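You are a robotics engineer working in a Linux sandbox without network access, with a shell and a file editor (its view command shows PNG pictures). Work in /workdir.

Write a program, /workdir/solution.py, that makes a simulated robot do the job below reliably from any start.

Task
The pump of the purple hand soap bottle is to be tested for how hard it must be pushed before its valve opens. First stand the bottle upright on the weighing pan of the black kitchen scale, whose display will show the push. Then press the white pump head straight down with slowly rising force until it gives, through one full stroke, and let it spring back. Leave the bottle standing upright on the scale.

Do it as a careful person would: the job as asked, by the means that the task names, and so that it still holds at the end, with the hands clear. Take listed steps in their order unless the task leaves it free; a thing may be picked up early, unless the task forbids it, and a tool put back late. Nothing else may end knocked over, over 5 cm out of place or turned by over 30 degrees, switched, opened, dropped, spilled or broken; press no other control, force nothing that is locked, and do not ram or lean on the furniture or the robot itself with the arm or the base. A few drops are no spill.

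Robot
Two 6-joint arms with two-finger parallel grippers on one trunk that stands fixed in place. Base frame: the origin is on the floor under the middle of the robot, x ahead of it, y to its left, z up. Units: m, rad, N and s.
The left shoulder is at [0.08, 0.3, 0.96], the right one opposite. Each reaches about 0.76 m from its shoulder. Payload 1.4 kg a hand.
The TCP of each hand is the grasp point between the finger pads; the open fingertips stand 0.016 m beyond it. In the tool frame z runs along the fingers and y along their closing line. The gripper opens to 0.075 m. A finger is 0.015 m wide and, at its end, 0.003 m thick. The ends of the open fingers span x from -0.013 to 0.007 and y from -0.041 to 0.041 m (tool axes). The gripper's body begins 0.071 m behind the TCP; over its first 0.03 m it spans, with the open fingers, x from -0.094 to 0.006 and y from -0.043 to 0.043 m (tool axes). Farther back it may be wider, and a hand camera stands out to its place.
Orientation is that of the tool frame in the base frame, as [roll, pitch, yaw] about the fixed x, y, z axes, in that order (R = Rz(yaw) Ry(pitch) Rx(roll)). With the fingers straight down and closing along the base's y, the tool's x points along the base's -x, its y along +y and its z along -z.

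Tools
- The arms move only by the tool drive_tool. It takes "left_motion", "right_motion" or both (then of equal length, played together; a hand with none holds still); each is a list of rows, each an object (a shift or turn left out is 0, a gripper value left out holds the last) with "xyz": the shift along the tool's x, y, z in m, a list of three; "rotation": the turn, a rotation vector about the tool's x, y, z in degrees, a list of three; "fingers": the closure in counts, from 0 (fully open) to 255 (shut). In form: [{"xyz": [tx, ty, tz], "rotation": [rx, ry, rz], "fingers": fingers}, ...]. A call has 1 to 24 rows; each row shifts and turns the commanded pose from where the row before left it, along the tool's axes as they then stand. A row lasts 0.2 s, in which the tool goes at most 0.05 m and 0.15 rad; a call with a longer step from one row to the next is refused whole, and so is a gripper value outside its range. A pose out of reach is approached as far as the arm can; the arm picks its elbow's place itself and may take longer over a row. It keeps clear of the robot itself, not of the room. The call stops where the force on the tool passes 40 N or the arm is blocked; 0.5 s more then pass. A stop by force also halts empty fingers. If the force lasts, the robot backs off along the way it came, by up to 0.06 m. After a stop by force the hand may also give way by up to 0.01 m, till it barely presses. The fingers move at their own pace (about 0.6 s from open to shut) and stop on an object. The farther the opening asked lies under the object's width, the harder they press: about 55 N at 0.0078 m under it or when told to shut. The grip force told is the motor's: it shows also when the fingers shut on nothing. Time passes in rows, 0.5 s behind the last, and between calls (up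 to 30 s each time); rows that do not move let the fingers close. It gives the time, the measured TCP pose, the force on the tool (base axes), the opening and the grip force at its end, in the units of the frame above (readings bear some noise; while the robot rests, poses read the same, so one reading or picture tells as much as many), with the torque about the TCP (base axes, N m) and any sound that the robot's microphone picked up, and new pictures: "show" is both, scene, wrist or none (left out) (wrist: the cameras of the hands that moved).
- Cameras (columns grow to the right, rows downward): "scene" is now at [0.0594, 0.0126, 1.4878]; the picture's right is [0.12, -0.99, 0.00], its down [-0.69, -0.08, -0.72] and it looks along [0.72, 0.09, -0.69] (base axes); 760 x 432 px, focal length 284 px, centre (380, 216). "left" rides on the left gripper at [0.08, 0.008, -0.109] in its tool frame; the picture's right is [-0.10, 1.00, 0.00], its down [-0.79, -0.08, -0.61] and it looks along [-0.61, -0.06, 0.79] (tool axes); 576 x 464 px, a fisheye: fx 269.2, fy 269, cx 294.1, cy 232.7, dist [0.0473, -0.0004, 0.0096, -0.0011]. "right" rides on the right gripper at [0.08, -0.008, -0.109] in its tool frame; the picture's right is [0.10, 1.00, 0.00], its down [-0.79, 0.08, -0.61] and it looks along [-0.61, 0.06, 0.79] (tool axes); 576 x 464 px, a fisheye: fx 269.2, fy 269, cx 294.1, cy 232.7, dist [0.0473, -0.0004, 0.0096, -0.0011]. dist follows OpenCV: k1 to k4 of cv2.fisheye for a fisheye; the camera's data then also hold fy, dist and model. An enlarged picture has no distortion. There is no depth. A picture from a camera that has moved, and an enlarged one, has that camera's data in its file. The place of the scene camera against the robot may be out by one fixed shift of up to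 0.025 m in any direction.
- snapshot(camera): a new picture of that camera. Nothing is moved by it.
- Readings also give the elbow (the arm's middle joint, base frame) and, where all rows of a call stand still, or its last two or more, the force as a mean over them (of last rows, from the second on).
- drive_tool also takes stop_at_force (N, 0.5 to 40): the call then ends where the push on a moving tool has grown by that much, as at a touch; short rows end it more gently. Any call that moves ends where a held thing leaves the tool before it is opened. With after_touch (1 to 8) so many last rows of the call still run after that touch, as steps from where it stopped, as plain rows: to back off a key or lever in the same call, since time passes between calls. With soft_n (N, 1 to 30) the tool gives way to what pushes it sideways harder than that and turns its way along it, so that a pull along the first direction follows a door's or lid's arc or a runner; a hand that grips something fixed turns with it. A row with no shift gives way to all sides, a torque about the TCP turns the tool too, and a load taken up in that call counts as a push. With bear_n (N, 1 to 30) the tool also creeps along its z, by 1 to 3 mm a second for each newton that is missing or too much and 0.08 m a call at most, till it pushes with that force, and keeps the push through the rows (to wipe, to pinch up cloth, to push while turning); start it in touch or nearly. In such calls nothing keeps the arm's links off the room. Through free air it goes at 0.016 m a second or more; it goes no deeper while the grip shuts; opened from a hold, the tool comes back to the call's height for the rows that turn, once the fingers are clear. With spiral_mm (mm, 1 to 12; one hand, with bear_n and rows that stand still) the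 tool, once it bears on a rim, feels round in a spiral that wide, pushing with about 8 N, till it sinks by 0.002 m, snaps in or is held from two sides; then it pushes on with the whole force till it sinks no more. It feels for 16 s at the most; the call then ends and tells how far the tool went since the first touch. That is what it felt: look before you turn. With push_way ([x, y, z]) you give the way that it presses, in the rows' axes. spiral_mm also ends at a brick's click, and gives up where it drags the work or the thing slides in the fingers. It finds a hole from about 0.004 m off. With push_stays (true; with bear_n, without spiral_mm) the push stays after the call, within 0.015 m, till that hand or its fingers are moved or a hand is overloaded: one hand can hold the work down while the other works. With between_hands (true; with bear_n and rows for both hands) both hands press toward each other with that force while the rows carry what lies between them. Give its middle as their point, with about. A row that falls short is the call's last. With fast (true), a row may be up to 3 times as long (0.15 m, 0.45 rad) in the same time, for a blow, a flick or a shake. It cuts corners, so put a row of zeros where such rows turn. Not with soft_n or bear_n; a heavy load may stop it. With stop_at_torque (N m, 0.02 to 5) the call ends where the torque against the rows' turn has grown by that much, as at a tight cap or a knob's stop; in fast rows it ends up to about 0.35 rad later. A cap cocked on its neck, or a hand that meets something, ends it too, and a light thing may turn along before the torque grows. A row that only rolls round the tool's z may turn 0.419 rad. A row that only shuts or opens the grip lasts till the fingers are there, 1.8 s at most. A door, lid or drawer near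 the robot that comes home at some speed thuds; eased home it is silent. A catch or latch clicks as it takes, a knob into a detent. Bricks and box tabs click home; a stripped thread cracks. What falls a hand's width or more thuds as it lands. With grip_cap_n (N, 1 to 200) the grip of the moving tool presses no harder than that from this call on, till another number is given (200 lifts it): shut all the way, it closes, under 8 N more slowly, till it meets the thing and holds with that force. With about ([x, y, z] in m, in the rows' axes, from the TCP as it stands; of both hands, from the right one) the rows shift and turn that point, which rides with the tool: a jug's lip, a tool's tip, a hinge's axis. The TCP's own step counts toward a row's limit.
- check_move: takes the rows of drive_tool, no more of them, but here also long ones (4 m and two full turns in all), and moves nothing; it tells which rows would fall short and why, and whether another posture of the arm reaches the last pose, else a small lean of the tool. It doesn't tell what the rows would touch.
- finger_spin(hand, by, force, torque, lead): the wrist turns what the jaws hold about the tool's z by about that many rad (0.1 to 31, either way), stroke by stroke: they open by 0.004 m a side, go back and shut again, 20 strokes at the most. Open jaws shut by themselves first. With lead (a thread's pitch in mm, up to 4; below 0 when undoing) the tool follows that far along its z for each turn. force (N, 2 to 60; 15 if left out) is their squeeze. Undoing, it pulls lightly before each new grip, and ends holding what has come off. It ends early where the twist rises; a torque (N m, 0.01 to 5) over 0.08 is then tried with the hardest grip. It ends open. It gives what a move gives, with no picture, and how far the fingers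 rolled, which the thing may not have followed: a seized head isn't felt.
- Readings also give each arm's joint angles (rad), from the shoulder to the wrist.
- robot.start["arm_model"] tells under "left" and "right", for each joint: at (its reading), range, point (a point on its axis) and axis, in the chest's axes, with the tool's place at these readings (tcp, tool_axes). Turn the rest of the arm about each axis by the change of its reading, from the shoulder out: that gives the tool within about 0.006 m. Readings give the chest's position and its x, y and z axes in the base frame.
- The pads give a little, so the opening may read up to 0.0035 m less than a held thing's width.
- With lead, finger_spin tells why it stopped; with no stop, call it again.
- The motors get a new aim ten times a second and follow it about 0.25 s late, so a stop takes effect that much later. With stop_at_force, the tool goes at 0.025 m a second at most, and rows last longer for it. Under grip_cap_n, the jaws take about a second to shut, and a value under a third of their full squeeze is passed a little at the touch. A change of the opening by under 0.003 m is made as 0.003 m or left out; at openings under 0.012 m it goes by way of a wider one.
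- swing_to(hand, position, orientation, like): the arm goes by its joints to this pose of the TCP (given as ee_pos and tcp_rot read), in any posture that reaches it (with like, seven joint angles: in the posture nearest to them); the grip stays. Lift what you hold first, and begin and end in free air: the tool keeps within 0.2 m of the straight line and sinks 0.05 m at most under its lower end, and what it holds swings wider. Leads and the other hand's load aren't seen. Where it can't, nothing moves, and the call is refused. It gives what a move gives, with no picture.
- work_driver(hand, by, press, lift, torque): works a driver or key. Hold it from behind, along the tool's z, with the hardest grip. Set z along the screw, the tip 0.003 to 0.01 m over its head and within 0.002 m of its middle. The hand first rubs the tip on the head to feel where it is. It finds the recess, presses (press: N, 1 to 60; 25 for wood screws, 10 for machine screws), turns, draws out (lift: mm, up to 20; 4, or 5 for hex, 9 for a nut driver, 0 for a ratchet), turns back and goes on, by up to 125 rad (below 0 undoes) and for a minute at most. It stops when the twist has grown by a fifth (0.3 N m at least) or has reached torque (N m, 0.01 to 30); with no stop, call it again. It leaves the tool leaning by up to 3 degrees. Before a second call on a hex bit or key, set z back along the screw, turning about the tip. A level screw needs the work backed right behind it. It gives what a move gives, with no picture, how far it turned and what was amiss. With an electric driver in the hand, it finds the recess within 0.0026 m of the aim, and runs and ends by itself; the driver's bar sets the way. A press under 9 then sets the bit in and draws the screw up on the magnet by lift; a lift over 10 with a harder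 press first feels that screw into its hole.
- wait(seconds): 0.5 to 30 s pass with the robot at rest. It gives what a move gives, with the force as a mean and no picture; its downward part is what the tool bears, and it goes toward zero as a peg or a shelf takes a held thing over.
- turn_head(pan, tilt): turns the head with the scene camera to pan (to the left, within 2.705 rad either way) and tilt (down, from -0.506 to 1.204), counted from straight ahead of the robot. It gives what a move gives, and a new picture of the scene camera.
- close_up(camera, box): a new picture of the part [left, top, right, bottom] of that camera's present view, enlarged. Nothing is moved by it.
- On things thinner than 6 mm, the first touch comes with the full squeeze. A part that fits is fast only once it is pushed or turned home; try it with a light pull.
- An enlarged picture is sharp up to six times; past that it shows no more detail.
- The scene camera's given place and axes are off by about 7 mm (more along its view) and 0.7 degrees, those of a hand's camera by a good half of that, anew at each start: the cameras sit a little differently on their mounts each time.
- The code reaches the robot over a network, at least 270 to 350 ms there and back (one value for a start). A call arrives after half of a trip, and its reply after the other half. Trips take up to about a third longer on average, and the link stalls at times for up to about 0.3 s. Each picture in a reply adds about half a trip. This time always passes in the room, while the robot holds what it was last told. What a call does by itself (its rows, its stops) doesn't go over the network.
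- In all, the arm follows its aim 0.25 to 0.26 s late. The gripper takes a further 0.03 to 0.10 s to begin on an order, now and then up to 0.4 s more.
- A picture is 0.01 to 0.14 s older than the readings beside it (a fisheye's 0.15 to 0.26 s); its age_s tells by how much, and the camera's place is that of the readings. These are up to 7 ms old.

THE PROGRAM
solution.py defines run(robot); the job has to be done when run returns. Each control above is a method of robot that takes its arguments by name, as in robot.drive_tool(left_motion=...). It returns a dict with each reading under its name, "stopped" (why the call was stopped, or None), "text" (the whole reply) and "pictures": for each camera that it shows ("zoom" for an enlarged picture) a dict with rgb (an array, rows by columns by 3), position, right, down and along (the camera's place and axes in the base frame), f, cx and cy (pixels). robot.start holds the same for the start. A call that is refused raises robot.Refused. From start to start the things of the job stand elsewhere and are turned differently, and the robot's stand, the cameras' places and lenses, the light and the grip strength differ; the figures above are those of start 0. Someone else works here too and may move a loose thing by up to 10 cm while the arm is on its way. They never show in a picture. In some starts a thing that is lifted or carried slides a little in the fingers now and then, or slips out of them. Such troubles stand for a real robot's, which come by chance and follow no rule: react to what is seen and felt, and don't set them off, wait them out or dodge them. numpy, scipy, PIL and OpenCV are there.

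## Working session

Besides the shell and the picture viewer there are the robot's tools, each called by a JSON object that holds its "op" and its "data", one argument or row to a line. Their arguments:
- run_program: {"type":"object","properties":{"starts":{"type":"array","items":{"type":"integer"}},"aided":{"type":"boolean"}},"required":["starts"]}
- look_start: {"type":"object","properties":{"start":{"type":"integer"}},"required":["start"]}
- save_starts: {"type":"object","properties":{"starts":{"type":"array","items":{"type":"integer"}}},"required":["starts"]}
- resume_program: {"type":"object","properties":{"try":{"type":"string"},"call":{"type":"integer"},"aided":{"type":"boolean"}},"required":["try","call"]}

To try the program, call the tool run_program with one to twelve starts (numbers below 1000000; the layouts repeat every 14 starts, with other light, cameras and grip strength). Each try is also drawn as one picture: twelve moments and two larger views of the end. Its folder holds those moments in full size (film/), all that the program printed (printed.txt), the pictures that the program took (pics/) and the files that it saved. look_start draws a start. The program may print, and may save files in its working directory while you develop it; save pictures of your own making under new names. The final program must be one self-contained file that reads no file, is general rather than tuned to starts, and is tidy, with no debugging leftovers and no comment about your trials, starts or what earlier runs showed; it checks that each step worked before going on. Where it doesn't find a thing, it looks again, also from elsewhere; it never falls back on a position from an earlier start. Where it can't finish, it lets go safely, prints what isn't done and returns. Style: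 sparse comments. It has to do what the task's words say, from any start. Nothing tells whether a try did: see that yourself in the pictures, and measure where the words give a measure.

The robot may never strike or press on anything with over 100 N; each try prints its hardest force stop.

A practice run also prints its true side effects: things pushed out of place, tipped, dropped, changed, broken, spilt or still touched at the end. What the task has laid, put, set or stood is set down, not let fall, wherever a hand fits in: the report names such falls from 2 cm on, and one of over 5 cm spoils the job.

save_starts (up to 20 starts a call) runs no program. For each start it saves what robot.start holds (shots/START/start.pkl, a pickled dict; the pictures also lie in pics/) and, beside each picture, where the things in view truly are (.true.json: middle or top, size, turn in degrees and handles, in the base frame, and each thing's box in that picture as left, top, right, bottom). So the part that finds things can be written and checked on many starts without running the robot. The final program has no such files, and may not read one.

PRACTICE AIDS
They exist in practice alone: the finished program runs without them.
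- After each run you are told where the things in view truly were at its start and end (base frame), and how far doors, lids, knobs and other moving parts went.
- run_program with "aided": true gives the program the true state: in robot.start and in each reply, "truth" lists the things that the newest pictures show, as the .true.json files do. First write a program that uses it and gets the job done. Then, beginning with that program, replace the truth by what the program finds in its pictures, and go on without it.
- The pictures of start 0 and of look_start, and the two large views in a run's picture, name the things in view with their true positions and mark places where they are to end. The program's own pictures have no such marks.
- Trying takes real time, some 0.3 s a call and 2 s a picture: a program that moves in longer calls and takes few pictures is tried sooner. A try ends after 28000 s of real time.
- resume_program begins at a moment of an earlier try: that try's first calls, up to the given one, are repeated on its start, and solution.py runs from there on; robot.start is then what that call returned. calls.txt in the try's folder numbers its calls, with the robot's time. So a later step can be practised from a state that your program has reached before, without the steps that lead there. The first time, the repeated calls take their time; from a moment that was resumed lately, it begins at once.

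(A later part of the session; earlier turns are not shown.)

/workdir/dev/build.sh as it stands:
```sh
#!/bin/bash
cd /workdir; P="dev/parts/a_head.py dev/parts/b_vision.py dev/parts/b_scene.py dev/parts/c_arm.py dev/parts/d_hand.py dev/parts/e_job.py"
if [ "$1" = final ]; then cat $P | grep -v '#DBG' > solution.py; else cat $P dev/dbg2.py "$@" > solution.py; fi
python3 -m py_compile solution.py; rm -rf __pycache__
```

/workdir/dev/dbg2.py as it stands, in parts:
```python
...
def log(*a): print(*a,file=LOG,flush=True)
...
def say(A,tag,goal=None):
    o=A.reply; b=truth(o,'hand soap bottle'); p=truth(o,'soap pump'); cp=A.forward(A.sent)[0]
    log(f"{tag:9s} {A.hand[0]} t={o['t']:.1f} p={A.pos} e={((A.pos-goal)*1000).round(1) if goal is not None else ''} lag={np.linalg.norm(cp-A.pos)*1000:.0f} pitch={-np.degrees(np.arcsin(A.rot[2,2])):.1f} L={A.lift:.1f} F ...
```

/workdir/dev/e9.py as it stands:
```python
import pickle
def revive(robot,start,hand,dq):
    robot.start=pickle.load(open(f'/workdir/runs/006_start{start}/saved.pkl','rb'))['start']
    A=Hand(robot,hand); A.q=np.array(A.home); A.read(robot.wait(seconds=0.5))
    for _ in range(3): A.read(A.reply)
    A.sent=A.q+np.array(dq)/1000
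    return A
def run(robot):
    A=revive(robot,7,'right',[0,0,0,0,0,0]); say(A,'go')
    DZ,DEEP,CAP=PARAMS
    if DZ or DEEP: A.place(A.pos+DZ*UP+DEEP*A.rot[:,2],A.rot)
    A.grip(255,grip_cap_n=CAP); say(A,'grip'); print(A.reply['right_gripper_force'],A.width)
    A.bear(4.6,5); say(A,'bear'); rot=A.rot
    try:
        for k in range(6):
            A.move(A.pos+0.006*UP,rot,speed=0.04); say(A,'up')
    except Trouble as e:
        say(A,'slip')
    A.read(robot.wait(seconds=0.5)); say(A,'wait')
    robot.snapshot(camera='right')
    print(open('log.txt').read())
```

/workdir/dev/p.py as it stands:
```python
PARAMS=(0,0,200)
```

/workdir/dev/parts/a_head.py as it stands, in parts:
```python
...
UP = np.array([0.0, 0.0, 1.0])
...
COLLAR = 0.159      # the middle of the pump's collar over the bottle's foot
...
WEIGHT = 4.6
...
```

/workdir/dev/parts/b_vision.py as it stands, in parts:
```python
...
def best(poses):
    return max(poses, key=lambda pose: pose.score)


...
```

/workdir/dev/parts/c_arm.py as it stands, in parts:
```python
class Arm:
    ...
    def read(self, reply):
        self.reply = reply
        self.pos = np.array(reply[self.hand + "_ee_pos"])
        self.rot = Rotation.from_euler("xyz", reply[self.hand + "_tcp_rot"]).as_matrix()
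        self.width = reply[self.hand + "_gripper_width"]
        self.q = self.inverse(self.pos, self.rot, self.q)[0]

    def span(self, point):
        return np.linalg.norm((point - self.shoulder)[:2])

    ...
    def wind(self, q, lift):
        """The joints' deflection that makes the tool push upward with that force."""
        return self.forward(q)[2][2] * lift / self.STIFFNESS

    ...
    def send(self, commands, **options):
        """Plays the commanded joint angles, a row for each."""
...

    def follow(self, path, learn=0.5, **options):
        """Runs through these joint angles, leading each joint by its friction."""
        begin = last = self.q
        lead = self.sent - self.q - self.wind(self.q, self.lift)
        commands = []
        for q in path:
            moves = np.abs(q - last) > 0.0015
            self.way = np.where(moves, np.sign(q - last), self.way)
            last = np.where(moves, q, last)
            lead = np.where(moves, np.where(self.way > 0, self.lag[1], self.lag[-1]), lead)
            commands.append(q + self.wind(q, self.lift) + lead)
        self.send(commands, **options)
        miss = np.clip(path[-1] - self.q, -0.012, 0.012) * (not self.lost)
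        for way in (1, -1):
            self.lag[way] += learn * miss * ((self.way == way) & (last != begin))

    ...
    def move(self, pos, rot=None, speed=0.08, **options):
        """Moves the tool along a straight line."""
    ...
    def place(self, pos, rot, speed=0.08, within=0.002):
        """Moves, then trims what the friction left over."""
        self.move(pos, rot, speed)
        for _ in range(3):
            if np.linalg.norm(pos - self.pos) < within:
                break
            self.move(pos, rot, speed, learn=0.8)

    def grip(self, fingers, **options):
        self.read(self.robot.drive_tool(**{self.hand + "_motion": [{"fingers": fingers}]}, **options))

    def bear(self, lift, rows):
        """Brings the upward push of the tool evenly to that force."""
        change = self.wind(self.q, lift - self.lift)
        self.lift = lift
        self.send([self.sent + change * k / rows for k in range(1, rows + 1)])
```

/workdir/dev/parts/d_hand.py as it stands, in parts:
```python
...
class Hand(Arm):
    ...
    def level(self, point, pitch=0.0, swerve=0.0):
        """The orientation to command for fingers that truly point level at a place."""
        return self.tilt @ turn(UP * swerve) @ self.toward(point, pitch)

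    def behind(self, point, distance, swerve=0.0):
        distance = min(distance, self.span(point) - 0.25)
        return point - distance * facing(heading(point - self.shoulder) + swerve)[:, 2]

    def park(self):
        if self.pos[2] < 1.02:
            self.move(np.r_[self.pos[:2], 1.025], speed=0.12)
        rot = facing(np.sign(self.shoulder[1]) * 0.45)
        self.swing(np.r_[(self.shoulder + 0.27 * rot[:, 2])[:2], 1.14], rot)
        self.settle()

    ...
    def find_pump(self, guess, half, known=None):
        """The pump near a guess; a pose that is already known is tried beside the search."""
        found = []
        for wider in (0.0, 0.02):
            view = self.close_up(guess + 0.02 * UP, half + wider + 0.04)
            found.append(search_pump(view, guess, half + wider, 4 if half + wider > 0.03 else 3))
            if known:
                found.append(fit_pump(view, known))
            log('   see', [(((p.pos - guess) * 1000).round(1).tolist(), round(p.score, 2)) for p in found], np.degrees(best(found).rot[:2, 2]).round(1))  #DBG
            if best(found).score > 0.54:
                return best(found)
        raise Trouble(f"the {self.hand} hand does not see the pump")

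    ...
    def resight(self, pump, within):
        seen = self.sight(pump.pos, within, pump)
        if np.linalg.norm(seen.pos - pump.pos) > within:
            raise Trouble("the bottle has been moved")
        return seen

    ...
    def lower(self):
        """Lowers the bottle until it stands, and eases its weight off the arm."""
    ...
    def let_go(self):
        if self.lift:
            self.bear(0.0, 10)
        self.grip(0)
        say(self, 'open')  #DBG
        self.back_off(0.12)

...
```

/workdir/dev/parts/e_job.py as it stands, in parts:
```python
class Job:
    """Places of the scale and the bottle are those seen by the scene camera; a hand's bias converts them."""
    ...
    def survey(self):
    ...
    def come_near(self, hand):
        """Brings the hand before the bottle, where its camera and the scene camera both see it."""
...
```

{"op": "resume_program", "data": {
  "try": "019_start21",
  "call": 44,
  "aided": true
}}

```text
start 21: the program ran to its end; ended at 88 s after 6 calls; force stops 0; side effects: soap collar is still touched; soap pump is still touched; picture: runs/021_start21/film.png
truly, at the start (base frame, m): hand soap bottle middle [0.699, -0.13, 0.997], turned -90.0 degrees; kitchen scale pan top [0.717, 0.09, 0.932], turned -90.0 degrees; soap pump middle [0.702, -0.138, 1.121], slid to -0.0 (shut 0.0, open 0.013); disposal switch middle [0.368, -0.42, 0.78], turned to -6.0 degrees (shut -6.0, open 6.0); left base unit door middle [0.384, 0.281, 0.521], turned to 0.0 degrees (shut 0.0, open 108.0)
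truly, at the end (base frame, m): hand soap bottle middle [0.701, -0.125, 0.999], turned -70.0 degrees; kitchen scale pan top [0.717, 0.09, 0.932], turned -90.0 degrees; soap pump middle [0.714, -0.134, 1.122], slid to -0.0 (shut 0.0, open 0.013); soap pump collar middle [0.701, -0.126, 1.011], turned -70.0 degrees; kitchen scale tare button middle [0.613, 0.035, 0.933], slid to -0.0 (shut 0.0, open 0.002); kitchen scale middle [0.699, 0.09, 0.923], turned -90.0 degrees; paper towel middle [1.088, -0.306, 1.071], its own corners [[1.15, -0.309, 0.939], [1.015, -0.287, 0.933], [1.105, -0.391, 1.163], [1.148, -0.308, 1.214]], 20% lying open
truly, parts that move: soap pump slides from 0 (shut) to 13 (open) mm: -0 at the start, -0 to -0 on the way, -0 at the end; disposal switch turns from -6 (shut) to 6 (open) degrees: -6 at the start, -6 to -6 on the way, -6 at the end; left base unit door turns from 0 (shut) to 108 (open) degrees: 0 at the start, 0 to 0 on the way, 0 at the end; kitchen scale tare button slides from 0 (shut) to 2 (open) mm: -0 at the start, -0 to -0 on the way, -0 at the end
52.0 0.0328
go        r t=80.3 p=[ 0.7076 -0.125   1.0721] e= lag=0 pitch=-0.0 L=0.0 Fz=-0.1 w=0.0748 | ([0.699, -0.13, 0.997], -90.0, 0) -0.0 
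grip      r t=82.3 p=[ 0.7079 -0.1251  1.0722] e= lag=0 pitch=0.2 L=0.0 Fz=1.2 w=0.0328 | ([0.699, -0.13, 0.997], -90.0, 0) -0.0 
bear      r t=84.2 p=[ 0.7087 -0.1261  1.0745] e= lag=63 pitch=-0.1 L=4.6 Fz=-3.1 w=0.0328 | ([0.699, -0.129, 0.997], -90.0, 0) -0.0 
slip      r t=85.9 p=[ 0.7124 -0.1246  1.0994] e= lag=0 pitch=-3.2 L=0.0 Fz=-0.8 w=0.0116 | ([0.701, -0.126, 0.999], -70.0, 4) -0.0 
wait      r t=87.2 p=[ 0.7123 -0.125   1.0973] e= lag=2 pitch=-2.8 L=0.0 Fz=-0.5 w=0.0113 | ([0.701, -0.126, 0.999], -70.0, 4) -0.0
```

```bash
cd /workdir; echo "PARAMS=(-0.004,0.006,200)" > dev/p.py; dev/build.sh dev/p.py dev/e9.py
```

```text
(no output)
```

{"op": "resume_program", "data": {
  "try": "019_start21",
  "call": 44,
  "aided": true
}}

```text
start 21: the program ran to its end; ended at 93 s after 10 calls; force stops 0; side effects: hand soap is still touched; soap collar is still touched; picture: runs/022_start21/film.png
truly, at the start (base frame, m): hand soap bottle middle [0.699, -0.13, 0.997], turned -90.0 degrees; kitchen scale pan top [0.717, 0.09, 0.932], turned -90.0 degrees; soap pump middle [0.702, -0.138, 1.121], slid to -0.0 (shut 0.0, open 0.013); disposal switch middle [0.368, -0.42, 0.78], turned to -6.0 degrees (shut -6.0, open 6.0); left base unit door middle [0.384, 0.281, 0.521], turned to 0.0 degrees (shut 0.0, open 108.0)
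truly, at the end (base frame, m): hand soap bottle middle [0.697, -0.13, 0.997], turned -90.0 degrees; kitchen scale pan top [0.717, 0.09, 0.932], turned -90.0 degrees; soap pump middle [0.703, -0.137, 1.121], slid to -0.0 (shut 0.0, open 0.013); soap pump collar middle [0.697, -0.13, 1.01], turned -90.0 degrees; kitchen scale tare button middle [0.613, 0.035, 0.933], slid to -0.0 (shut 0.0, open 0.002); kitchen scale middle [0.699, 0.09, 0.923], turned -90.0 degrees; paper towel middle [1.088, -0.306, 1.071], its own corners [[1.15, -0.309, 0.939], [1.015, -0.287, 0.933], [1.105, -0.391, 1.163], [1.148, -0.308, 1.214]], 20% lying open
truly, parts that move: soap pump slides from 0 (shut) to 13 (open) mm: -0 at the start, -0 to -0 on the way, -0 at the end; disposal switch turns from -6 (shut) to 6 (open) degrees: -6 at the start, -6 to -6 on the way, -6 at the end; left base unit door turns from 0 (shut) to 108 (open) degrees: 0 at the start, 0 to 0 on the way, 0 at the end; kitchen scale tare button slides from 0 (shut) to 2 (open) mm: -0 at the start, -0 to -0 on the way, -0 at the end
51.5 0.0322
go        r t=80.3 p=[ 0.7076 -0.125   1.0721] e= lag=0 pitch=-0.0 L=0.0 Fz=-0.1 w=0.0748 | ([0.699, -0.13, 0.997], -90.0, 0) -0.0 
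grip      r t=87.1 p=[ 0.7138 -0.1233  1.0639] e= lag=12 pitch=0.3 L=0.0 Fz=-0.7 w=0.0322 | ([0.699, -0.129, 0.997], -90.0, 0) -0.0 
bear      r t=89.0 p=[ 0.7139 -0.1237  1.0665] e= lag=74 pitch=-0.1 L=4.6 Fz=-2.7 w=0.0322 | ([0.699, -0.129, 0.997], -90.0, 0) -0.0 
slip      r t=90.8 p=[ 0.7144 -0.1245  1.0641] e= lag=0 pitch=1.6 L=0.0 Fz=1.5 w=0.0322 | ([0.697, -0.13, 0.997], -90.0, 1) -0.0 
wait      r t=92.1 p=[ 0.7144 -0.1246  1.064 ] e= lag=0 pitch=1.6 L=0.0 Fz=-0.4 w=0.0322 | ([0.697, -0.13, 0.997], -90.0, 1) -0.0
```

```bash
cd /workdir; tail -12 runs/022_start21/calls.txt; sed -i "s/        say(A,'slip')/        say(A,'slip'); log(e)/" dev/e9.py; echo "PARAMS=(-0.003,0.0,200)" > dev/p.py; dev/build.sh dev/p.py dev/e9.py
```

```text
43 77.3 s close_up
44 79.0 s drive_tool
45 80.3 s wait
46 81.6 s drive_tool
47 82.8 s drive_tool
48 84.0 s drive_tool
49 85.2 s drive_tool
50 87.1 s drive_tool
51 89.0 s drive_tool
52 90.8 s drive_tool
53 92.1 s wait
54 92.4 s snapshot
```

{"op": "resume_program", "data": {
  "try": "019_start21",
  "call": 44,
  "aided": true
}}

```text
start 21: the program crashed; ended at 89 s after 7 calls; force stops 0; side effects: soap collar is still touched; picture: runs/023_start21/film.png
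truly, at the start (base frame, m): hand soap bottle middle [0.699, -0.13, 0.997], turned -90.0 degrees; kitchen scale pan top [0.717, 0.09, 0.932], turned -90.0 degrees; soap pump middle [0.702, -0.138, 1.121], slid to -0.0 (shut 0.0, open 0.013); disposal switch middle [0.368, -0.42, 0.78], turned to -6.0 degrees (shut -6.0, open 6.0); left base unit door middle [0.384, 0.281, 0.521], turned to 0.0 degrees (shut 0.0, open 108.0)
truly, at the end (base frame, m): hand soap bottle middle [0.698, -0.128, 0.997], turned -89.0 degrees; kitchen scale pan top [0.717, 0.09, 0.932], turned -90.0 degrees; soap pump middle [0.701, -0.135, 1.121], slid to -0.0 (shut 0.0, open 0.013); soap pump collar middle [0.698, -0.128, 1.009], turned -89.0 degrees; kitchen scale tare button middle [0.613, 0.035, 0.933], slid to -0.0 (shut 0.0, open 0.002); kitchen scale middle [0.699, 0.09, 0.923], turned -90.0 degrees; paper towel middle [1.088, -0.306, 1.071], its own corners [[1.15, -0.309, 0.939], [1.015, -0.287, 0.933], [1.105, -0.391, 1.163], [1.148, -0.308, 1.214]], 20% lying open
truly, parts that move: soap pump slides from 0 (shut) to 13 (open) mm: -0 at the start, -0 to -0 on the way, -0 at the end; disposal switch turns from -6 (shut) to 6 (open) degrees: -6 at the start, -6 to -6 on the way, -6 at the end; left base unit door turns from 0 (shut) to 108 (open) degrees: 0 at the start, 0 to 0 on the way, 0 at the end; kitchen scale tare button slides from 0 (shut) to 2 (open) mm: -0 at the start, -0 to -0 on the way, -0 at the end
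51.4 0.0328
Traceback (most recent call last):
  File "solution.py", line 908, in run
    A.bear(4.6,5); say(A,'bear'); rot=A.rot
    ~~~~~~^^^^^^^
  File "solution.py", line 498, in bear
    self.send([self.sent + change * k / rows for k in range(1, rows + 1)])
    ~~~~~~~~~^^^^^^^^^^^^^^^^^^^^^^^^^^^^^^^^^^^^^^^^^^^^^^^^^^^^^^^^^^^^^
  File "solution.py", line 438, in send
    raise Trouble(f"the {self.hand} arm was stopped: {self.reply['stopped'] or 'out of reach'}")
<run_path>.Trouble: the right arm was stopped: stopped in row 5 (right hand): the arm was blocked; the commanded pose is now the measured one
```

```bash
cd /workdir; python3 - <<'E'
s=open('dev/e9.py').read()
s=s.replace("A.bear(4.6,5); say(A,'bear'); rot=A.rot","A.bear(2.5,3); say(A,'bear'); rot=A.rot; A.sent=A.sent+A.wind(A.q,2.1); A.lift=4.6; real=A.sent-A.wind(A.q,2.1)")
s=s.replace("""    try:
        for k in range(6):""","""    try:
        A.sent=real; A.send([real+A.wind(A.q,2.1+0.6)*k/6 for k in range(1,7)]); say(A,'off')
        for k in range(6):""")
open('dev/e9.py','w').write(s)
E
echo "PARAMS=(-0.004,0.006,200)" > dev/p.py; dev/build.sh dev/p.py dev/e9.py
```

```text
(no output)
```

{"op": "resume_program", "data": {
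  "try": "019_start21",
  "call": 44,
  "aided": true
}}

```text
start 21: the program ran to its end; ended at 100 s after 16 calls; force stops 0; side effects: hand soap is still touched; soap collar is still touched; picture: runs/024_start21/film.png
truly, at the start (base frame, m): hand soap bottle middle [0.699, -0.13, 0.997], turned -90.0 degrees; kitchen scale pan top [0.717, 0.09, 0.932], turned -90.0 degrees; soap pump middle [0.702, -0.138, 1.121], slid to -0.0 (shut 0.0, open 0.013); disposal switch middle [0.368, -0.42, 0.78], turned to -6.0 degrees (shut -6.0, open 6.0); left base unit door middle [0.384, 0.281, 0.521], turned to 0.0 degrees (shut 0.0, open 108.0)
truly, at the end (base frame, m): hand soap bottle middle [0.703, -0.128, 1.05], turned -90.0 degrees; kitchen scale pan top [0.717, 0.09, 0.932], turned -90.0 degrees; soap pump middle [0.707, -0.135, 1.173], slid to -0.0 (shut 0.0, open 0.013); soap pump collar middle [0.703, -0.128, 1.062], turned -90.0 degrees; kitchen scale tare button middle [0.613, 0.035, 0.933], slid to -0.0 (shut 0.0, open 0.002); kitchen scale middle [0.699, 0.09, 0.923], turned -90.0 degrees; paper towel middle [1.088, -0.306, 1.071], its own corners [[1.15, -0.309, 0.939], [1.015, -0.287, 0.933], [1.105, -0.391, 1.163], [1.148, -0.308, 1.214]], 20% lying open
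truly, parts that move: soap pump slides from 0 (shut) to 13 (open) mm: -0 at the start, -0 to -0 on the way, -0 at the end; disposal switch turns from -6 (shut) to 6 (open) degrees: -6 at the start, -6 to -6 on the way, -6 at the end; left base unit door turns from 0 (shut) to 108 (open) degrees: 0 at the start, 0 to 0 on the way, 0 at the end; kitchen scale tare button slides from 0 (shut) to 2 (open) mm: -0 at the start, -0 to -0 on the way, -0 at the end
51.9 0.0322
go        r t=80.3 p=[ 0.7076 -0.125   1.0721] e= lag=0 pitch=-0.0 L=0.0 Fz=-0.1 w=0.0748 | ([0.699, -0.13, 0.997], -90.0, 0) -0.0 
grip      r t=87.0 p=[ 0.7141 -0.1235  1.064 ] e= lag=23 pitch=0.6 L=0.0 Fz=-0.3 w=0.0322 | ([0.699, -0.129, 0.997], -90.0, 0) -0.0 
bear      r t=88.4 p=[ 0.7144 -0.1241  1.0654] e= lag=57 pitch=0.6 L=2.5 Fz=-3.2 w=0.0322 | ([0.699, -0.129, 0.997], -90.0, 0) -0.0 
off       r t=90.4 p=[ 0.7155 -0.1237  1.0717] e= lag=89 pitch=-0.3 L=4.6 Fz=-7.0 w=0.0322 | ([0.7, -0.128, 1.002], -90.0, 1) -0.0 
up        r t=91.7 p=[ 0.7172 -0.1235  1.0828] e= lag=83 pitch=-0.5 L=4.6 Fz=-7.7 w=0.0322 | ([0.703, -0.128, 1.013], -90.0, 1) -0.0 
up        r t=92.9 p=[ 0.7182 -0.1225  1.0917] e= lag=84 pitch=0.2 L=4.6 Fz=-6.8 w=0.0322 | ([0.703, -0.128, 1.022], -90.0, 0) -0.0 
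up        r t=94.1 p=[ 0.7186 -0.1217  1.0981] e= lag=85 pitch=0.3 L=4.6 Fz=-8.2 w=0.0322 | ([0.703, -0.128, 1.029], -90.0, 0) -0.0 
up        r t=95.3 p=[ 0.7185 -0.1224  1.103 ] e= lag=87 pitch=0.5 L=4.6 Fz=-8.2 w=0.0322 | ([0.703, -0.128, 1.033], -90.0, 0) -0.0 
up        r t=96.5 p=[ 0.7192 -0.1226  1.1097] e= lag=85 pitch=0.3 L=4.6 Fz=-8.1 w=0.0322 | ([0.704, -0.128, 1.04], -90.0, 0) -0.0 
up        r t=97.7 p=[ 0.7189 -0.1224  1.1192] e= lag=83 pitch=0.7 L=4.6 Fz=-9.5 w=0.0322 | ([0.703, -0.128, 1.049], -90.0, 0) -0.0 
wait      r t=99.0 p=[ 0.719 -0.123  1.119] e= lag=83 pitch=0.7 L=4.6 Fz=-7.2 w=0.0322 | ([0.703, -0.128, 1.05], -90.0, 0) -0.0
```

```bash
cd /workdir; grep -n -A4 "t=232.0\|t=40.4\|t=81.2" runs/019_start21/log.txt | cut -c1-250; grep "   see" runs/019_start*/log.txt | sed 's/.*log.txt://' | python3 -c "
import sys,re,numpy as np
sc=[max(float(x) for x in re.findall(r'\], ([0-9.]+)\)',l)) for l in sys.stdin]
print(len(sc),np.percentile(sc,[0,1,5,10,25,50,75,100]))"; grep -n " 23[0-9]\.[0-9] s" runs/019_start21/calls.txt; ls runs/019_start21/pics | tr '\n' ' ' | cut -c1-3000
```

```text
16:grip      r t=40.4 p=[ 0.7068 -0.1243  1.0693] e=[-0.5 -0.3 -2.6] lag=5 pitch=0.0 L=0.0 Fz=0.3 w=0.0331 | ([0.699, -0.13, 0.997], -90.0, 0) -0.0 
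17-   see [([4.9, 2.0, 6.4], 0.46), ([4.3, 1.9, 5.7], 0.49)] [0.9 0.4]
18-   see [([4.9, 2.0, 6.4], 0.46), ([4.3, 1.9, 5.7], 0.49), ([4.4, 1.9, 5.9], 0.4), ([2.1, 1.3, 3.3], 0.46)] [0.9 0.4]
19-open      r t=43.8 p=[ 0.7065 -0.1238  1.0679] e= lag=6 pitch=0.4 L=0.0 Fz=-1.0 w=0.0748 | ([0.699, -0.13, 0.997], -90.0, 0) -0.0 
20-TROUBLE the right hand does not see the pump
--
35:grip      r t=81.2 p=[ 0.7077 -0.1249  1.0725] e=[ 0.4 -0.5  0. ] lag=6 pitch=0.3 L=0.0 Fz=-0.3 w=0.0331 | ([0.699, -0.13, 0.997], -90.0, 0) -0.0 
36-   see [([-0.6, -0.6, -1.2], 0.59), ([-0.1, -0.5, -0.7], 0.56)] [ 0.2 -0.1]
37-bias [ 0.0065 -0.0086 -0.0083] [3.2 1.  0. ]
38-open      r t=88.2 p=[ 0.7081 -0.1231  1.108 ] e= lag=0 pitch=0.6 L=0.0 Fz=-0.4 w=0.0748 | ([0.696, -0.116, 0.997], -46.0, 1) -0.0 
39-TROUBLE the right arm was stopped: stopped in row 6 (right hand): the held thing left the tool; the commanded pose is now the measured one
--
109:carry     l t=232.0 p=[ 0.6392 -0.0703  1.1146] e=[ 1.7 -1.1  1.5] lag=74 pitch=-0.8 L=4.6 Fz=-5.9 w=0.0186 | ([0.615, -0.059, 1.014], 28.0, 9) -0.0 
110-   see [([-1.0, -0.4, -15.5], 0.47), ([-1.1, -0.3, -0.6], 0.29)] [ 1.9 -1.2]
111-   see [([-1.0, -0.4, -15.5], 0.47), ([-1.1, -0.3, -0.6], 0.29), ([-3.5, 0.8, -18.0], 0.45), ([-3.6, 2.4, -4.7], 0.27)] [ 1.9 -1.2]
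112-open      l t=238.0 p=[ 0.6364 -0.0698  1.0984] e= lag=24 pitch=2.6 L=0.0 Fz=-1.3 w=0.0751 | ([0.616, -0.047, 1.003], 30.0, 14) -0.0 
113-TROUBLE the left hand does not see the pump
121 [0.47  0.474 0.56  0.57  0.63  0.7   0.75  0.87 ]
134:134 230.8 s drive_tool
135:135 232.0 s drive_tool
136:136 232.3 s close_up
137:137 233.1 s close_up
138:138 236.6 s drive_tool
139:139 238.0 s drive_tool
000_left.json 000_left.png 000_right.json 000_right.png 000_scene.json 000_scene.png 007_scene.json 007_scene.png 008_right.json 008_right.png 011_scene.json 011_scene.png 012_zoom.json 012_zoom.png 014_zoom.json 014_zoom.png 018_zoom.json 018_zoom.png 020_zoom.json 020_zoom.png 023_zoom.json 023_zoom.png 026_zoom.json 026_zoom.png 027_zoom.json 027_zoom.png 033_scene.json 033_scene.png 036_scene.json 036_scene.png 037_zoom.json 037_zoom.png 043_zoom.json 043_zoom.png 048_zoom.json 048_zoom.png 052_zoom.json 052_zoom.png 054_zoom.json 054_zoom.png 058_zoom.json 058_zoom.png 066_scene.json 066_scene.png 069_scene.json 069_scene.png 070_zoom.json 070_zoom.png 075_zoom.json 075_zoom.png 077_zoom.json 077_zoom.png 080_zoom.json 080_zoom.png 082_zoom.json 082_zoom.png 086_zoom.json 086_zoom.png 094_scene.json 094_scene.png 096_scene.json 096_scene.png 097_zoom.json 097_zoom.png 100_zoom.json 100_zoom.png 104_zoom.json 104_zoom.png 106_zoom.json 106_zoom.png 109_zoom.json 109_zoom.png 113_zoom.json 113_zoom.png 120_zoom.json 120_zoom.png 123_zoom.json 123_zoom.png 124_scene.json 124_scene.png 140_scene.json 140_scene.png 141_left.json 141_left.png 143_scene.json 143_scene.png 144_zoom.json 144_zoom.png 146_zoom.json 146_zoom.png 148_zoom.json 148_zoom.png 150_zoom.json 150_zoom.png 153_zoom.json 153_zoom.png 157_zoom.json 157_zoom.png 163_zoom.json 163_zoom.png 164_zoom.json 164_zoom.png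 170_scene.json 170_scene.png 172_scene.json 172_scene.png 173_zoom.json 173_zoom.png 176_zoom.json 176_zoom.png 179_zoom.json 179_zoom.png 181_zoom.json 181_zoom.png 184_zoom.json 184_zoom.png 188_zoom.json 188_zoom.png 195_scene.json 195_scene.png 197_scene.json 197_scene.png 198_zoom.json 198_zoom.png 203_zoom.json 203_zoom.png 206_zoom.json 206_zoom.png 208_zoom.json 208_zoom.png 212_zoom.json 212_zoom.png 216_zoom.json 216_zoom.png 223_scene.json 223_scene.png 225_scene.json 225_scene.png 226_zoom.json 226_zoom.png 229_zoom.json 229_zoom.png 233_zoom.json 233_zoom.png 236_zoom.json 236_zoom.png 238_zoom.json 238_zoom.png 242_zoom.json 242_zoom.png 248_scene.json 248_scene.png 250_scene.json 250_scene.png 251_zoom.json 251_zoom.png 256_zoom.json 256_zoom.png 261_zoom.json 261_zoom.png 264_zoom.json 264_zoom.png 268_zoom.json 268_zoom.png 271_zoom.json 271_zoom.png 276_zoom.json 276_zoom.png 278_zoom.json 278_zoom.png 279_scene.json 279_scene.png 
```

```bash
cd /workdir; python3 - <<'E'
import cv2,numpy as np
ims=[cv2.imread(f'runs/019_start21/pics/{n}_zoom.png')[::-1,::-1] for n in ('157','163','164')]
ims=[cv2.resize(np.clip(i*1.6,0,255).astype(np.uint8),(560,560)) for i in ims]
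cv2.imwrite('dev/m.png',np.hstack(ims))
E
```

```text
(no output)
```

View /workdir/dev/m.png

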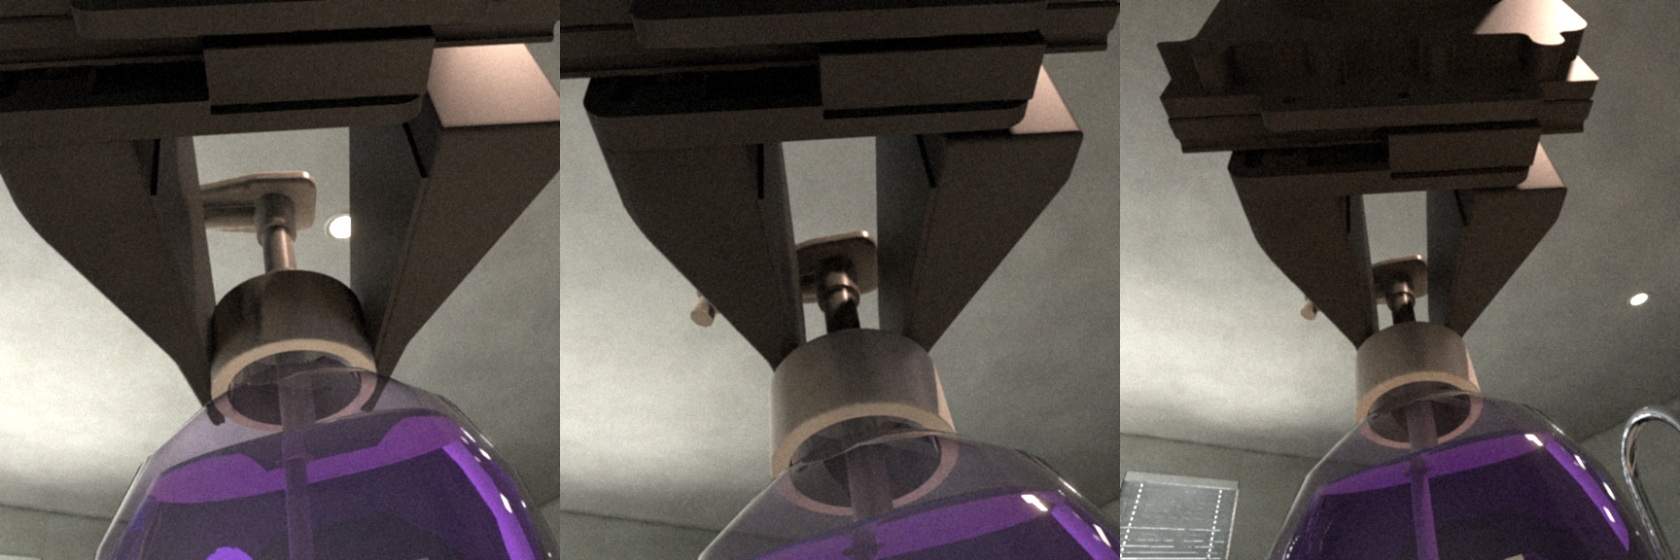

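```bash
cd /workdir; python3 - <<'E'
s=open('dev/parts/c_arm.py').read()
s=s.replace('''    def follow(self, path, learn=0.5, **options):
        """Runs through these joint angles, leading each joint by its friction."""
        begin = last = self.q
        lead = self.sent - self.q - self.wind(self.q, self.lift)
        commands = []
''','''    def ramp(self, lift, rows):
        """Commands that bring the upward push of the tool evenly to that force."""
        change, self.lift = self.wind(self.q, lift - self.lift), lift
        return [self.sent + change * k / rows for k in range(1, rows + 1)]

    def follow(self, path, learn=0.5, lift=None, **options):
        """Runs through these joint angles, leading each joint by its friction."""
        begin = last = self.q
        lead = self.sent - self.q - self.wind(self.q, self.lift)
        commands = [] if lift is None else self.ramp(lift, 6)
''')
s=s.replace('''        """Brings the upward push of the tool evenly to that force."""
        change = self.wind(self.q, lift - self.lift)
        self.lift = lift
        self.send([self.sent + change * k / rows for k in range(1, rows + 1)])
''','''        self.send(self.ramp(lift, rows))
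''')
open('dev/parts/c_arm.py','w').write(s)
s=open('dev/parts/d_hand.py').read()
s=s.replace("best(found).score > 0.54","best(found).score > 0.44")
open('dev/parts/d_hand.py','w').write(s)
E
cat > dev/e10.py <<'E'
def run(robot):
    J=Job(robot)
    for h in J.hands: h.park()
    for n in range(14):
      try:
        J.survey(); hand=min(J.hands,key=lambda h:h.span(J.bottle.pos))
        try:
            pump=J.come_near(hand); hand.bias=pump.pos-J.bottle.pos-COLLAR*UP
            for back in (0.10,0.05,0.025,0.0):
                hand.place(hand.behind(pump.pos,back),hand.level(pump.pos)); pump=hand.resight(pump,0.025)
            dz,deep=((-0.0035,0.005),(0,0))[n%2]
            goal=hand.behind(pump.pos,-deep)+dz*UP
            hand.place(goal,hand.level(pump.pos)); hand.grip(255,grip_cap_n=200); say(hand,f'GRIP{n%2}',pump.pos)
            p0=hand.pos; rot=hand.rot
            try:
                hand.move(p0+0.03*UP,rot,0.04,lift=WEIGHT); say(hand,'LIFTED')
                if hand.width>0.029:
                    hand.move(hand.behind(hand.pos,0.05),rot); say(hand,'MOVED')
                    hand.move(np.r_[p0[:2],hand.pos[2]],rot); say(hand,'MOVED')
                hand.lower()
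            except Trouble as e: say(hand,'STOP'); log('STOPPED',e)
        finally:
            hand.let_go(); hand.park()
      except Trouble as e: log('TROUBLE',e)
E
dev/build.sh dev/e10.py
```

```text
(no output)
```

{"op": "run_program", "data": {
  "starts": [21],
  "aided": true
}}

```text
start 21: the program ran to its end; ended at 707 s after 400 calls; force stops 0; side effects: none; picture: runs/025_start21/film.png
truly, at the start (base frame, m): hand soap bottle middle [0.699, -0.13, 0.997], turned -90.0 degrees; kitchen scale pan top [0.717, 0.09, 0.932], turned -90.0 degrees; soap pump middle [0.702, -0.138, 1.121], slid to -0.0 (shut 0.0, open 0.013); disposal switch middle [0.368, -0.42, 0.78], turned to -6.0 degrees (shut -6.0, open 6.0); left base unit door middle [0.384, 0.281, 0.521], turned to 0.0 degrees (shut 0.0, open 108.0)
truly, at the end (base frame, m): hand soap bottle middle [0.696, -0.127, 0.997], turned -8.0 degrees; kitchen scale pan top [0.717, 0.09, 0.932], turned -90.0 degrees; soap pump middle [0.704, -0.125, 1.121], slid to -0.0 (shut 0.0, open 0.013); disposal switch middle [0.368, -0.42, 0.78], turned to -6.0 degrees (shut -6.0, open 6.0)
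truly, parts that move: soap pump slides from 0 (shut) to 13 (open) mm: -0 at the start, -0 to 0.4 on the way, -0 at the end; disposal switch turns from -6 (shut) to 6 (open) degrees: -6 at the start, -6 to -6 on the way, -6 at the end; left base unit door turns from 0 (shut) to 108 (open) degrees: 0 at the start, 0 to 0 on the way, 0 at the end; kitchen scale tare button slides from 0 (shut) to 2 (open) mm: -0 at the start, -0 to -0 on the way, -0 at the end
```

```bash
cd /workdir; grep "GRIP\|LIFTED\|MOVED\|STOP\|^open\|TROUBLE" runs/025_start21/log.txt | sed 's/ e=.*lag/ lag/; s/stopped in row/row/; s/; the commanded.*//' | cut -c1-170
```

```text
GRIP0     r t=42.8 p=[ 0.7124 -0.1226  1.069 ] lag=6 pitch=0.1 L=0.0 Fz=0.2 w=0.0325 | ([0.699, -0.13, 0.997], -90.0, 0) -0.0 
LIFTED    r t=45.8 p=[ 0.7148 -0.1217  1.091 ] lag=81 pitch=0.7 L=4.6 Fz=-8.5 w=0.0325 | ([0.7, -0.128, 1.016], -90.0, 1) -0.0 
MOVED     r t=47.6 p=[ 0.6671 -0.1346  1.0878] lag=69 pitch=0.6 L=4.6 Fz=-3.6 w=0.0325 | ([0.652, -0.141, 1.013], -90.0, 1) -0.0 
MOVED     r t=49.3 p=[ 0.7119 -0.1223  1.0871] lag=60 pitch=0.1 L=4.6 Fz=-6.9 w=0.0325 | ([0.697, -0.127, 1.013], -90.0, 0) -0.0 
open      r t=60.2 p=[ 0.7121 -0.1223  1.0674] lag=14 pitch=-0.4 L=0.0 Fz=1.8 w=0.0748 | ([0.699, -0.127, 0.997], -89.0, 0) -0.0 
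GRIP1     r t=92.2 p=[ 0.7076 -0.1207  1.0717] lag=7 pitch=-0.1 L=0.0 Fz=0.7 w=0.0328 | ([0.699, -0.126, 0.997], -89.0, 0) -0.0 
STOP      r t=95.8 p=[ 0.7079 -0.1184  1.0975] lag=0 pitch=0.3 L=0.0 Fz=-0.4 w=0.011 | ([0.681, -0.123, 1.0], -66.0, 11) -0.0 
STOPPED the right arm was stopped: row 11 (right hand): the held thing left the tool
open      r t=97.4 p=[ 0.7084 -0.1189  1.0993] lag=2 pitch=-0.1 L=0.0 Fz=0.9 w=0.0751 | ([0.664, -0.125, 0.997], -64.0, 0) -0.0 
GRIP0     r t=129.3 p=[ 0.678  -0.1202  1.0681] lag=6 pitch=0.2 L=0.0 Fz=-0.4 w=0.0325 | ([0.664, -0.125, 0.997], -64.0, 0) -0.0 
LIFTED    r t=132.3 p=[ 0.679  -0.1188  1.1052] lag=75 pitch=-1.3 L=4.6 Fz=-0.9 w=0.0165 | ([0.684, -0.127, 1.0], 0.0, 6) -0.0 
open      r t=140.1 p=[ 0.6774 -0.1185  1.0925] lag=6 pitch=-0.1 L=0.0 Fz=0.6 w=0.0745 | ([0.694, -0.133, 0.997], -1.0, 0) -0.0 
GRIP1     r t=174.3 p=[ 0.703  -0.1272  1.0724] lag=19 pitch=-0.2 L=0.0 Fz=0.9 w=0.0328 | ([0.694, -0.132, 0.997], -1.0, 0) -0.0 
STOP      r t=178.2 p=[ 0.6994 -0.1293  1.1596] lag=0 pitch=-8.9 L=0.0 Fz=-0.4 w=0.0 | ([0.695, -0.131, 0.997], -1.0, 0) -0.0 
STOPPED the right arm was stopped: row 11 (right hand): the held thing left the tool
open      r t=179.6 p=[ 0.6994 -0.1296  1.1597] lag=0 pitch=-8.9 L=0.0 Fz=-0.9 w=0.0748 | ([0.695, -0.131, 0.997], -1.0, 0) -0.0 
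GRIP0     r t=215.6 p=[ 0.7085 -0.1234  1.0689] lag=6 pitch=-0.6 L=0.0 Fz=2.2 w=0.0325 | ([0.694, -0.13, 0.997], -1.0, 0) -0.0 
LIFTED    r t=218.6 p=[ 0.7099 -0.1246  1.0898] lag=90 pitch=-0.0 L=4.6 Fz=-8.2 w=0.0325 | ([0.694, -0.13, 1.014], -1.0, 1) -0.0 
MOVED     r t=220.4 p=[ 0.6628 -0.1358  1.0869] lag=78 pitch=-0.3 L=4.6 Fz=-3.1 w=0.0325 | ([0.647, -0.142, 1.012], -1.0, 1) -0.0 
MOVED     r t=222.2 p=[ 0.7085 -0.1242  1.0888] lag=68 pitch=-0.7 L=4.6 Fz=-7.4 w=0.0325 | ([0.694, -0.13, 1.014], -2.0, 1) -0.0 
open      r t=234.2 p=[ 0.7086 -0.1222  1.0694] lag=9 pitch=-1.5 L=0.0 Fz=2.7 w=0.0748 | ([0.697, -0.13, 0.997], -2.0, 0) -0.0 
GRIP1     r t=268.6 p=[ 0.7053 -0.1248  1.0711] lag=13 pitch=0.1 L=0.0 Fz=0.1 w=0.0328 | ([0.697, -0.13, 0.997], -2.0, 0) -0.0 
LIFTED    r t=271.6 p=[ 0.7069 -0.1249  1.0949] lag=92 pitch=0.5 L=4.6 Fz=-8.6 w=0.0328 | ([0.698, -0.13, 1.018], -2.0, 1) -0.0 
MOVED     r t=273.4 p=[ 0.6602 -0.1393  1.1047] lag=66 pitch=-2.0 L=4.6 Fz=-4.4 w=0.0174 | ([0.651, -0.147, 1.0], -6.0, 2) -0.0 
MOVED     r t=275.1 p=[ 0.7041 -0.1265  1.1066] lag=68 pitch=-0.4 L=4.6 Fz=-7.1 w=0.0168 | ([0.693, -0.135, 1.002], -6.0, 2) -0.0 
open      r t=282.8 p=[ 0.7032 -0.1257  1.0927] lag=10 pitch=-0.1 L=0.0 Fz=1.6 w=0.0751 | ([0.695, -0.137, 0.997], -6.0, 0) -0.0 
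GRIP0     r t=312.6 p=[ 0.7085 -0.131   1.0683] lag=9 pitch=-0.6 L=0.0 Fz=-0.4 w=0.0325 | ([0.695, -0.137, 0.997], -6.0, 0) -0.0 
LIFTED    r t=315.7 p=[ 0.7103 -0.1313  1.0927] lag=90 pitch=-0.3 L=4.6 Fz=-7.2 w=0.0325 | ([0.696, -0.137, 1.018], -6.0, 1) -0.0 
MOVED     r t=317.5 p=[ 0.6661 -0.1515  1.0924] lag=79 pitch=-0.7 L=4.6 Fz=-4.1 w=0.0325 | ([0.651, -0.154, 1.018], -7.0, 0) -0.0 
MOVED     r t=319.1 p=[ 0.7096 -0.133   1.0924] lag=70 pitch=-0.9 L=4.6 Fz=-7.1 w=0.0325 | ([0.696, -0.139, 1.019], -6.0, 0) -0.0 
open      r t=334.0 p=[ 0.7094 -0.132   1.0669] lag=5 pitch=-1.5 L=0.0 Fz=0.2 w=0.0748 | ([0.699, -0.137, 0.997], -8.0, 0) -0.0 
GRIP1     r t=367.2 p=[ 0.7077 -0.1323  1.0719] lag=17 pitch=2.0 L=0.0 Fz=0.9 w=0.0328 | ([0.698, -0.137, 0.997], -8.0, 0) -0.0 
LIFTED    r t=370.2 p=[ 0.7097 -0.1336  1.0978] lag=91 pitch=2.2 L=4.6 Fz=-7.5 w=0.0328 | ([0.7, -0.137, 1.02], -8.0, 1) -0.0 
MOVED     r t=372.1 p=[ 0.6615 -0.1474  1.0982] lag=80 pitch=2.0 L=4.6 Fz=-3.6 w=0.0328 | ([0.651, -0.149, 1.021], -8.0, 0) -0.0 
MOVED     r t=373.9 p=[ 0.7065 -0.1324  1.0986] lag=69 pitch=2.1 L=4.6 Fz=-5.9 w=0.0328 | ([0.697, -0.137, 1.022], -8.0, 0) -0.0 
open      r t=385.7 p=[ 0.707  -0.1309  1.0704] lag=5 pitch=1.7 L=0.0 Fz=2.0 w=0.0745 | ([0.699, -0.137, 0.997], -7.0, 0) -0.0 
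GRIP0     r t=426.4 p=[ 0.7118 -0.1294  1.0693] lag=4 pitch=1.7 L=0.0 Fz=1.9 w=0.0325 | ([0.699, -0.136, 0.997], -7.0, 0) -0.0 
LIFTED    r t=429.4 p=[ 0.714  -0.1306  1.0938] lag=93 pitch=1.9 L=4.6 Fz=-7.6 w=0.0325 | ([0.7, -0.136, 1.018], -7.0, 1) -0.0 
MOVED     r t=431.2 p=[ 0.6669 -0.1449  1.0933] lag=80 pitch=1.7 L=4.6 Fz=-3.2 w=0.0325 | ([0.652, -0.148, 1.018], -7.0, 0) -0.0 
MOVED     r t=432.9 p=[ 0.7116 -0.1305  1.0936] lag=69 pitch=1.8 L=4.6 Fz=-7.6 w=0.0325 | ([0.698, -0.137, 1.019], -7.0, 0) -0.0 
open      r t=443.5 p=[ 0.712  -0.1305  1.0678] lag=5 pitch=1.6 L=0.0 Fz=0.7 w=0.0751 | ([0.699, -0.136, 0.997], -7.0, 0) -0.0 
GRIP1     r t=475.6 p=[ 0.7078 -0.1307  1.0738] lag=22 pitch=2.0 L=0.0 Fz=1.0 w=0.0328 | ([0.699, -0.136, 0.997], -7.0, 0) -0.0 
STOP      r t=478.6 p=[ 0.7055 -0.1323  1.1645] lag=0 pitch=-6.9 L=0.0 Fz=-2.9 w=0.0 | ([0.698, -0.135, 0.997], -7.0, 0) -0.0 
STOPPED the right arm was stopped: row 11 (right hand): the held thing left the tool
open      r t=480.0 p=[ 0.7058 -0.1329  1.1629] lag=2 pitch=-6.6 L=0.0 Fz=-0.5 w=0.0751 | ([0.698, -0.135, 0.997], -7.0, 0) -0.0 
GRIP0     r t=517.4 p=[ 0.7124 -0.1273  1.0697] lag=5 pitch=2.1 L=0.0 Fz=0.2 w=0.0322 | ([0.698, -0.135, 0.997], -8.0, 0) -0.0 
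STOP      r t=520.8 p=[ 0.7092 -0.1299  1.1687] lag=0 pitch=-7.5 L=0.0 Fz=0.1 w=0.0 | ([0.698, -0.125, 0.997], -9.0, 0) -0.0 
STOPPED the right arm was stopped: row 11 (right hand): the held thing left the tool
open      r t=522.4 p=[ 0.7091 -0.1301  1.1701] lag=1 pitch=-7.8 L=0.0 Fz=0.4 w=0.0751 | ([0.698, -0.125, 0.997], -9.0, 0) -0.0 
GRIP1     r t=560.3 p=[ 0.7073 -0.1219  1.071 ] lag=13 pitch=2.3 L=0.0 Fz=-1.1 w=0.0328 | ([0.698, -0.125, 0.997], -9.0, 0) -0.0 
LIFTED    r t=563.3 p=[ 0.7102 -0.124   1.1044] lag=79 pitch=1.8 L=4.6 Fz=-6.8 w=0.0328 | ([0.701, -0.125, 1.026], -9.0, 0) -0.0 
MOVED     r t=565.1 p=[ 0.6619 -0.1374  1.1104] lag=66 pitch=1.7 L=4.6 Fz=-5.6 w=0.0328 | ([0.652, -0.139, 1.034], -9.0, 0) -0.0 
MOVED     r t=566.8 p=[ 0.7096 -0.123   1.1077] lag=57 pitch=2.4 L=4.6 Fz=-7.4 w=0.0328 | ([0.7, -0.127, 1.031], -8.0, 0) -0.0 
open      r t=582.9 p=[ 0.7093 -0.1219  1.0713] lag=20 pitch=1.8 L=0.0 Fz=0.7 w=0.0748 | ([0.701, -0.125, 0.997], -9.0, 0) -0.0 
GRIP0     r t=615.2 p=[ 0.715  -0.1178  1.0708] lag=15 pitch=1.7 L=0.0 Fz=-0.8 w=0.0325 | ([0.701, -0.124, 0.997], -9.0, 1) -0.0 
LIFTED    r t=618.3 p=[ 0.7164 -0.1201  1.1037] lag=79 pitch=1.0 L=4.6 Fz=-8.0 w=0.0325 | ([0.703, -0.124, 1.027], -9.0, 1) -0.0 
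MOVED     r t=620.1 p=[ 0.6683 -0.1337  1.1098] lag=66 pitch=1.1 L=4.6 Fz=-2.2 w=0.0322 | ([0.654, -0.137, 1.034], -9.0, 1) -0.0 
MOVED     r t=622.1 p=[ 0.7176 -0.1181  1.1102] lag=55 pitch=1.4 L=4.6 Fz=-9.6 w=0.0322 | ([0.704, -0.125, 1.035], -9.0, 1) -0.0 
open      r t=646.9 p=[ 0.7176 -0.1173  1.0692] lag=20 pitch=0.9 L=0.0 Fz=0.0 w=0.0751 | ([0.707, -0.123, 0.997], -9.0, 0) -0.0 
GRIP1     r t=679.8 p=[ 0.7167 -0.1174  1.071 ] lag=13 pitch=2.3 L=0.0 Fz=0.6 w=0.0325 | ([0.707, -0.123, 0.997], -9.0, 0) -0.0 
LIFTED    r t=682.9 p=[ 0.7187 -0.119   1.1037] lag=77 pitch=1.7 L=4.6 Fz=-5.5 w=0.0325 | ([0.709, -0.123, 1.026], -9.0, 0) -0.0 
MOVED     r t=684.7 p=[ 0.6718 -0.1339  1.1101] lag=67 pitch=1.4 L=4.6 Fz=-3.1 w=0.0325 | ([0.661, -0.134, 1.034], -8.0, 1) -0.0 
MOVED     r t=686.3 p=[ 0.7186 -0.1196  1.1077] lag=55 pitch=2.6 L=4.6 Fz=-7.2 w=0.0325 | ([0.707, -0.124, 1.032], -9.0, 1) -0.0 
STOP      r t=698.3 p=[ 0.716  -0.1204  1.0726] lag=0 pitch=5.3 L=0.0 Fz=0.3 w=0.0325 | ([0.701, -0.125, 0.999], -9.0, 4) -0.0 
STOPPED the right arm was stopped: row 3 (right hand): the arm was blocked
open      r t=699.7 p=[ 0.7171 -0.1205  1.0767] lag=4 pitch=4.2 L=0.0 Fz=-1.1 w=0.0745 | ([0.696, -0.127, 0.997], -8.0, 0) -0.0 
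```

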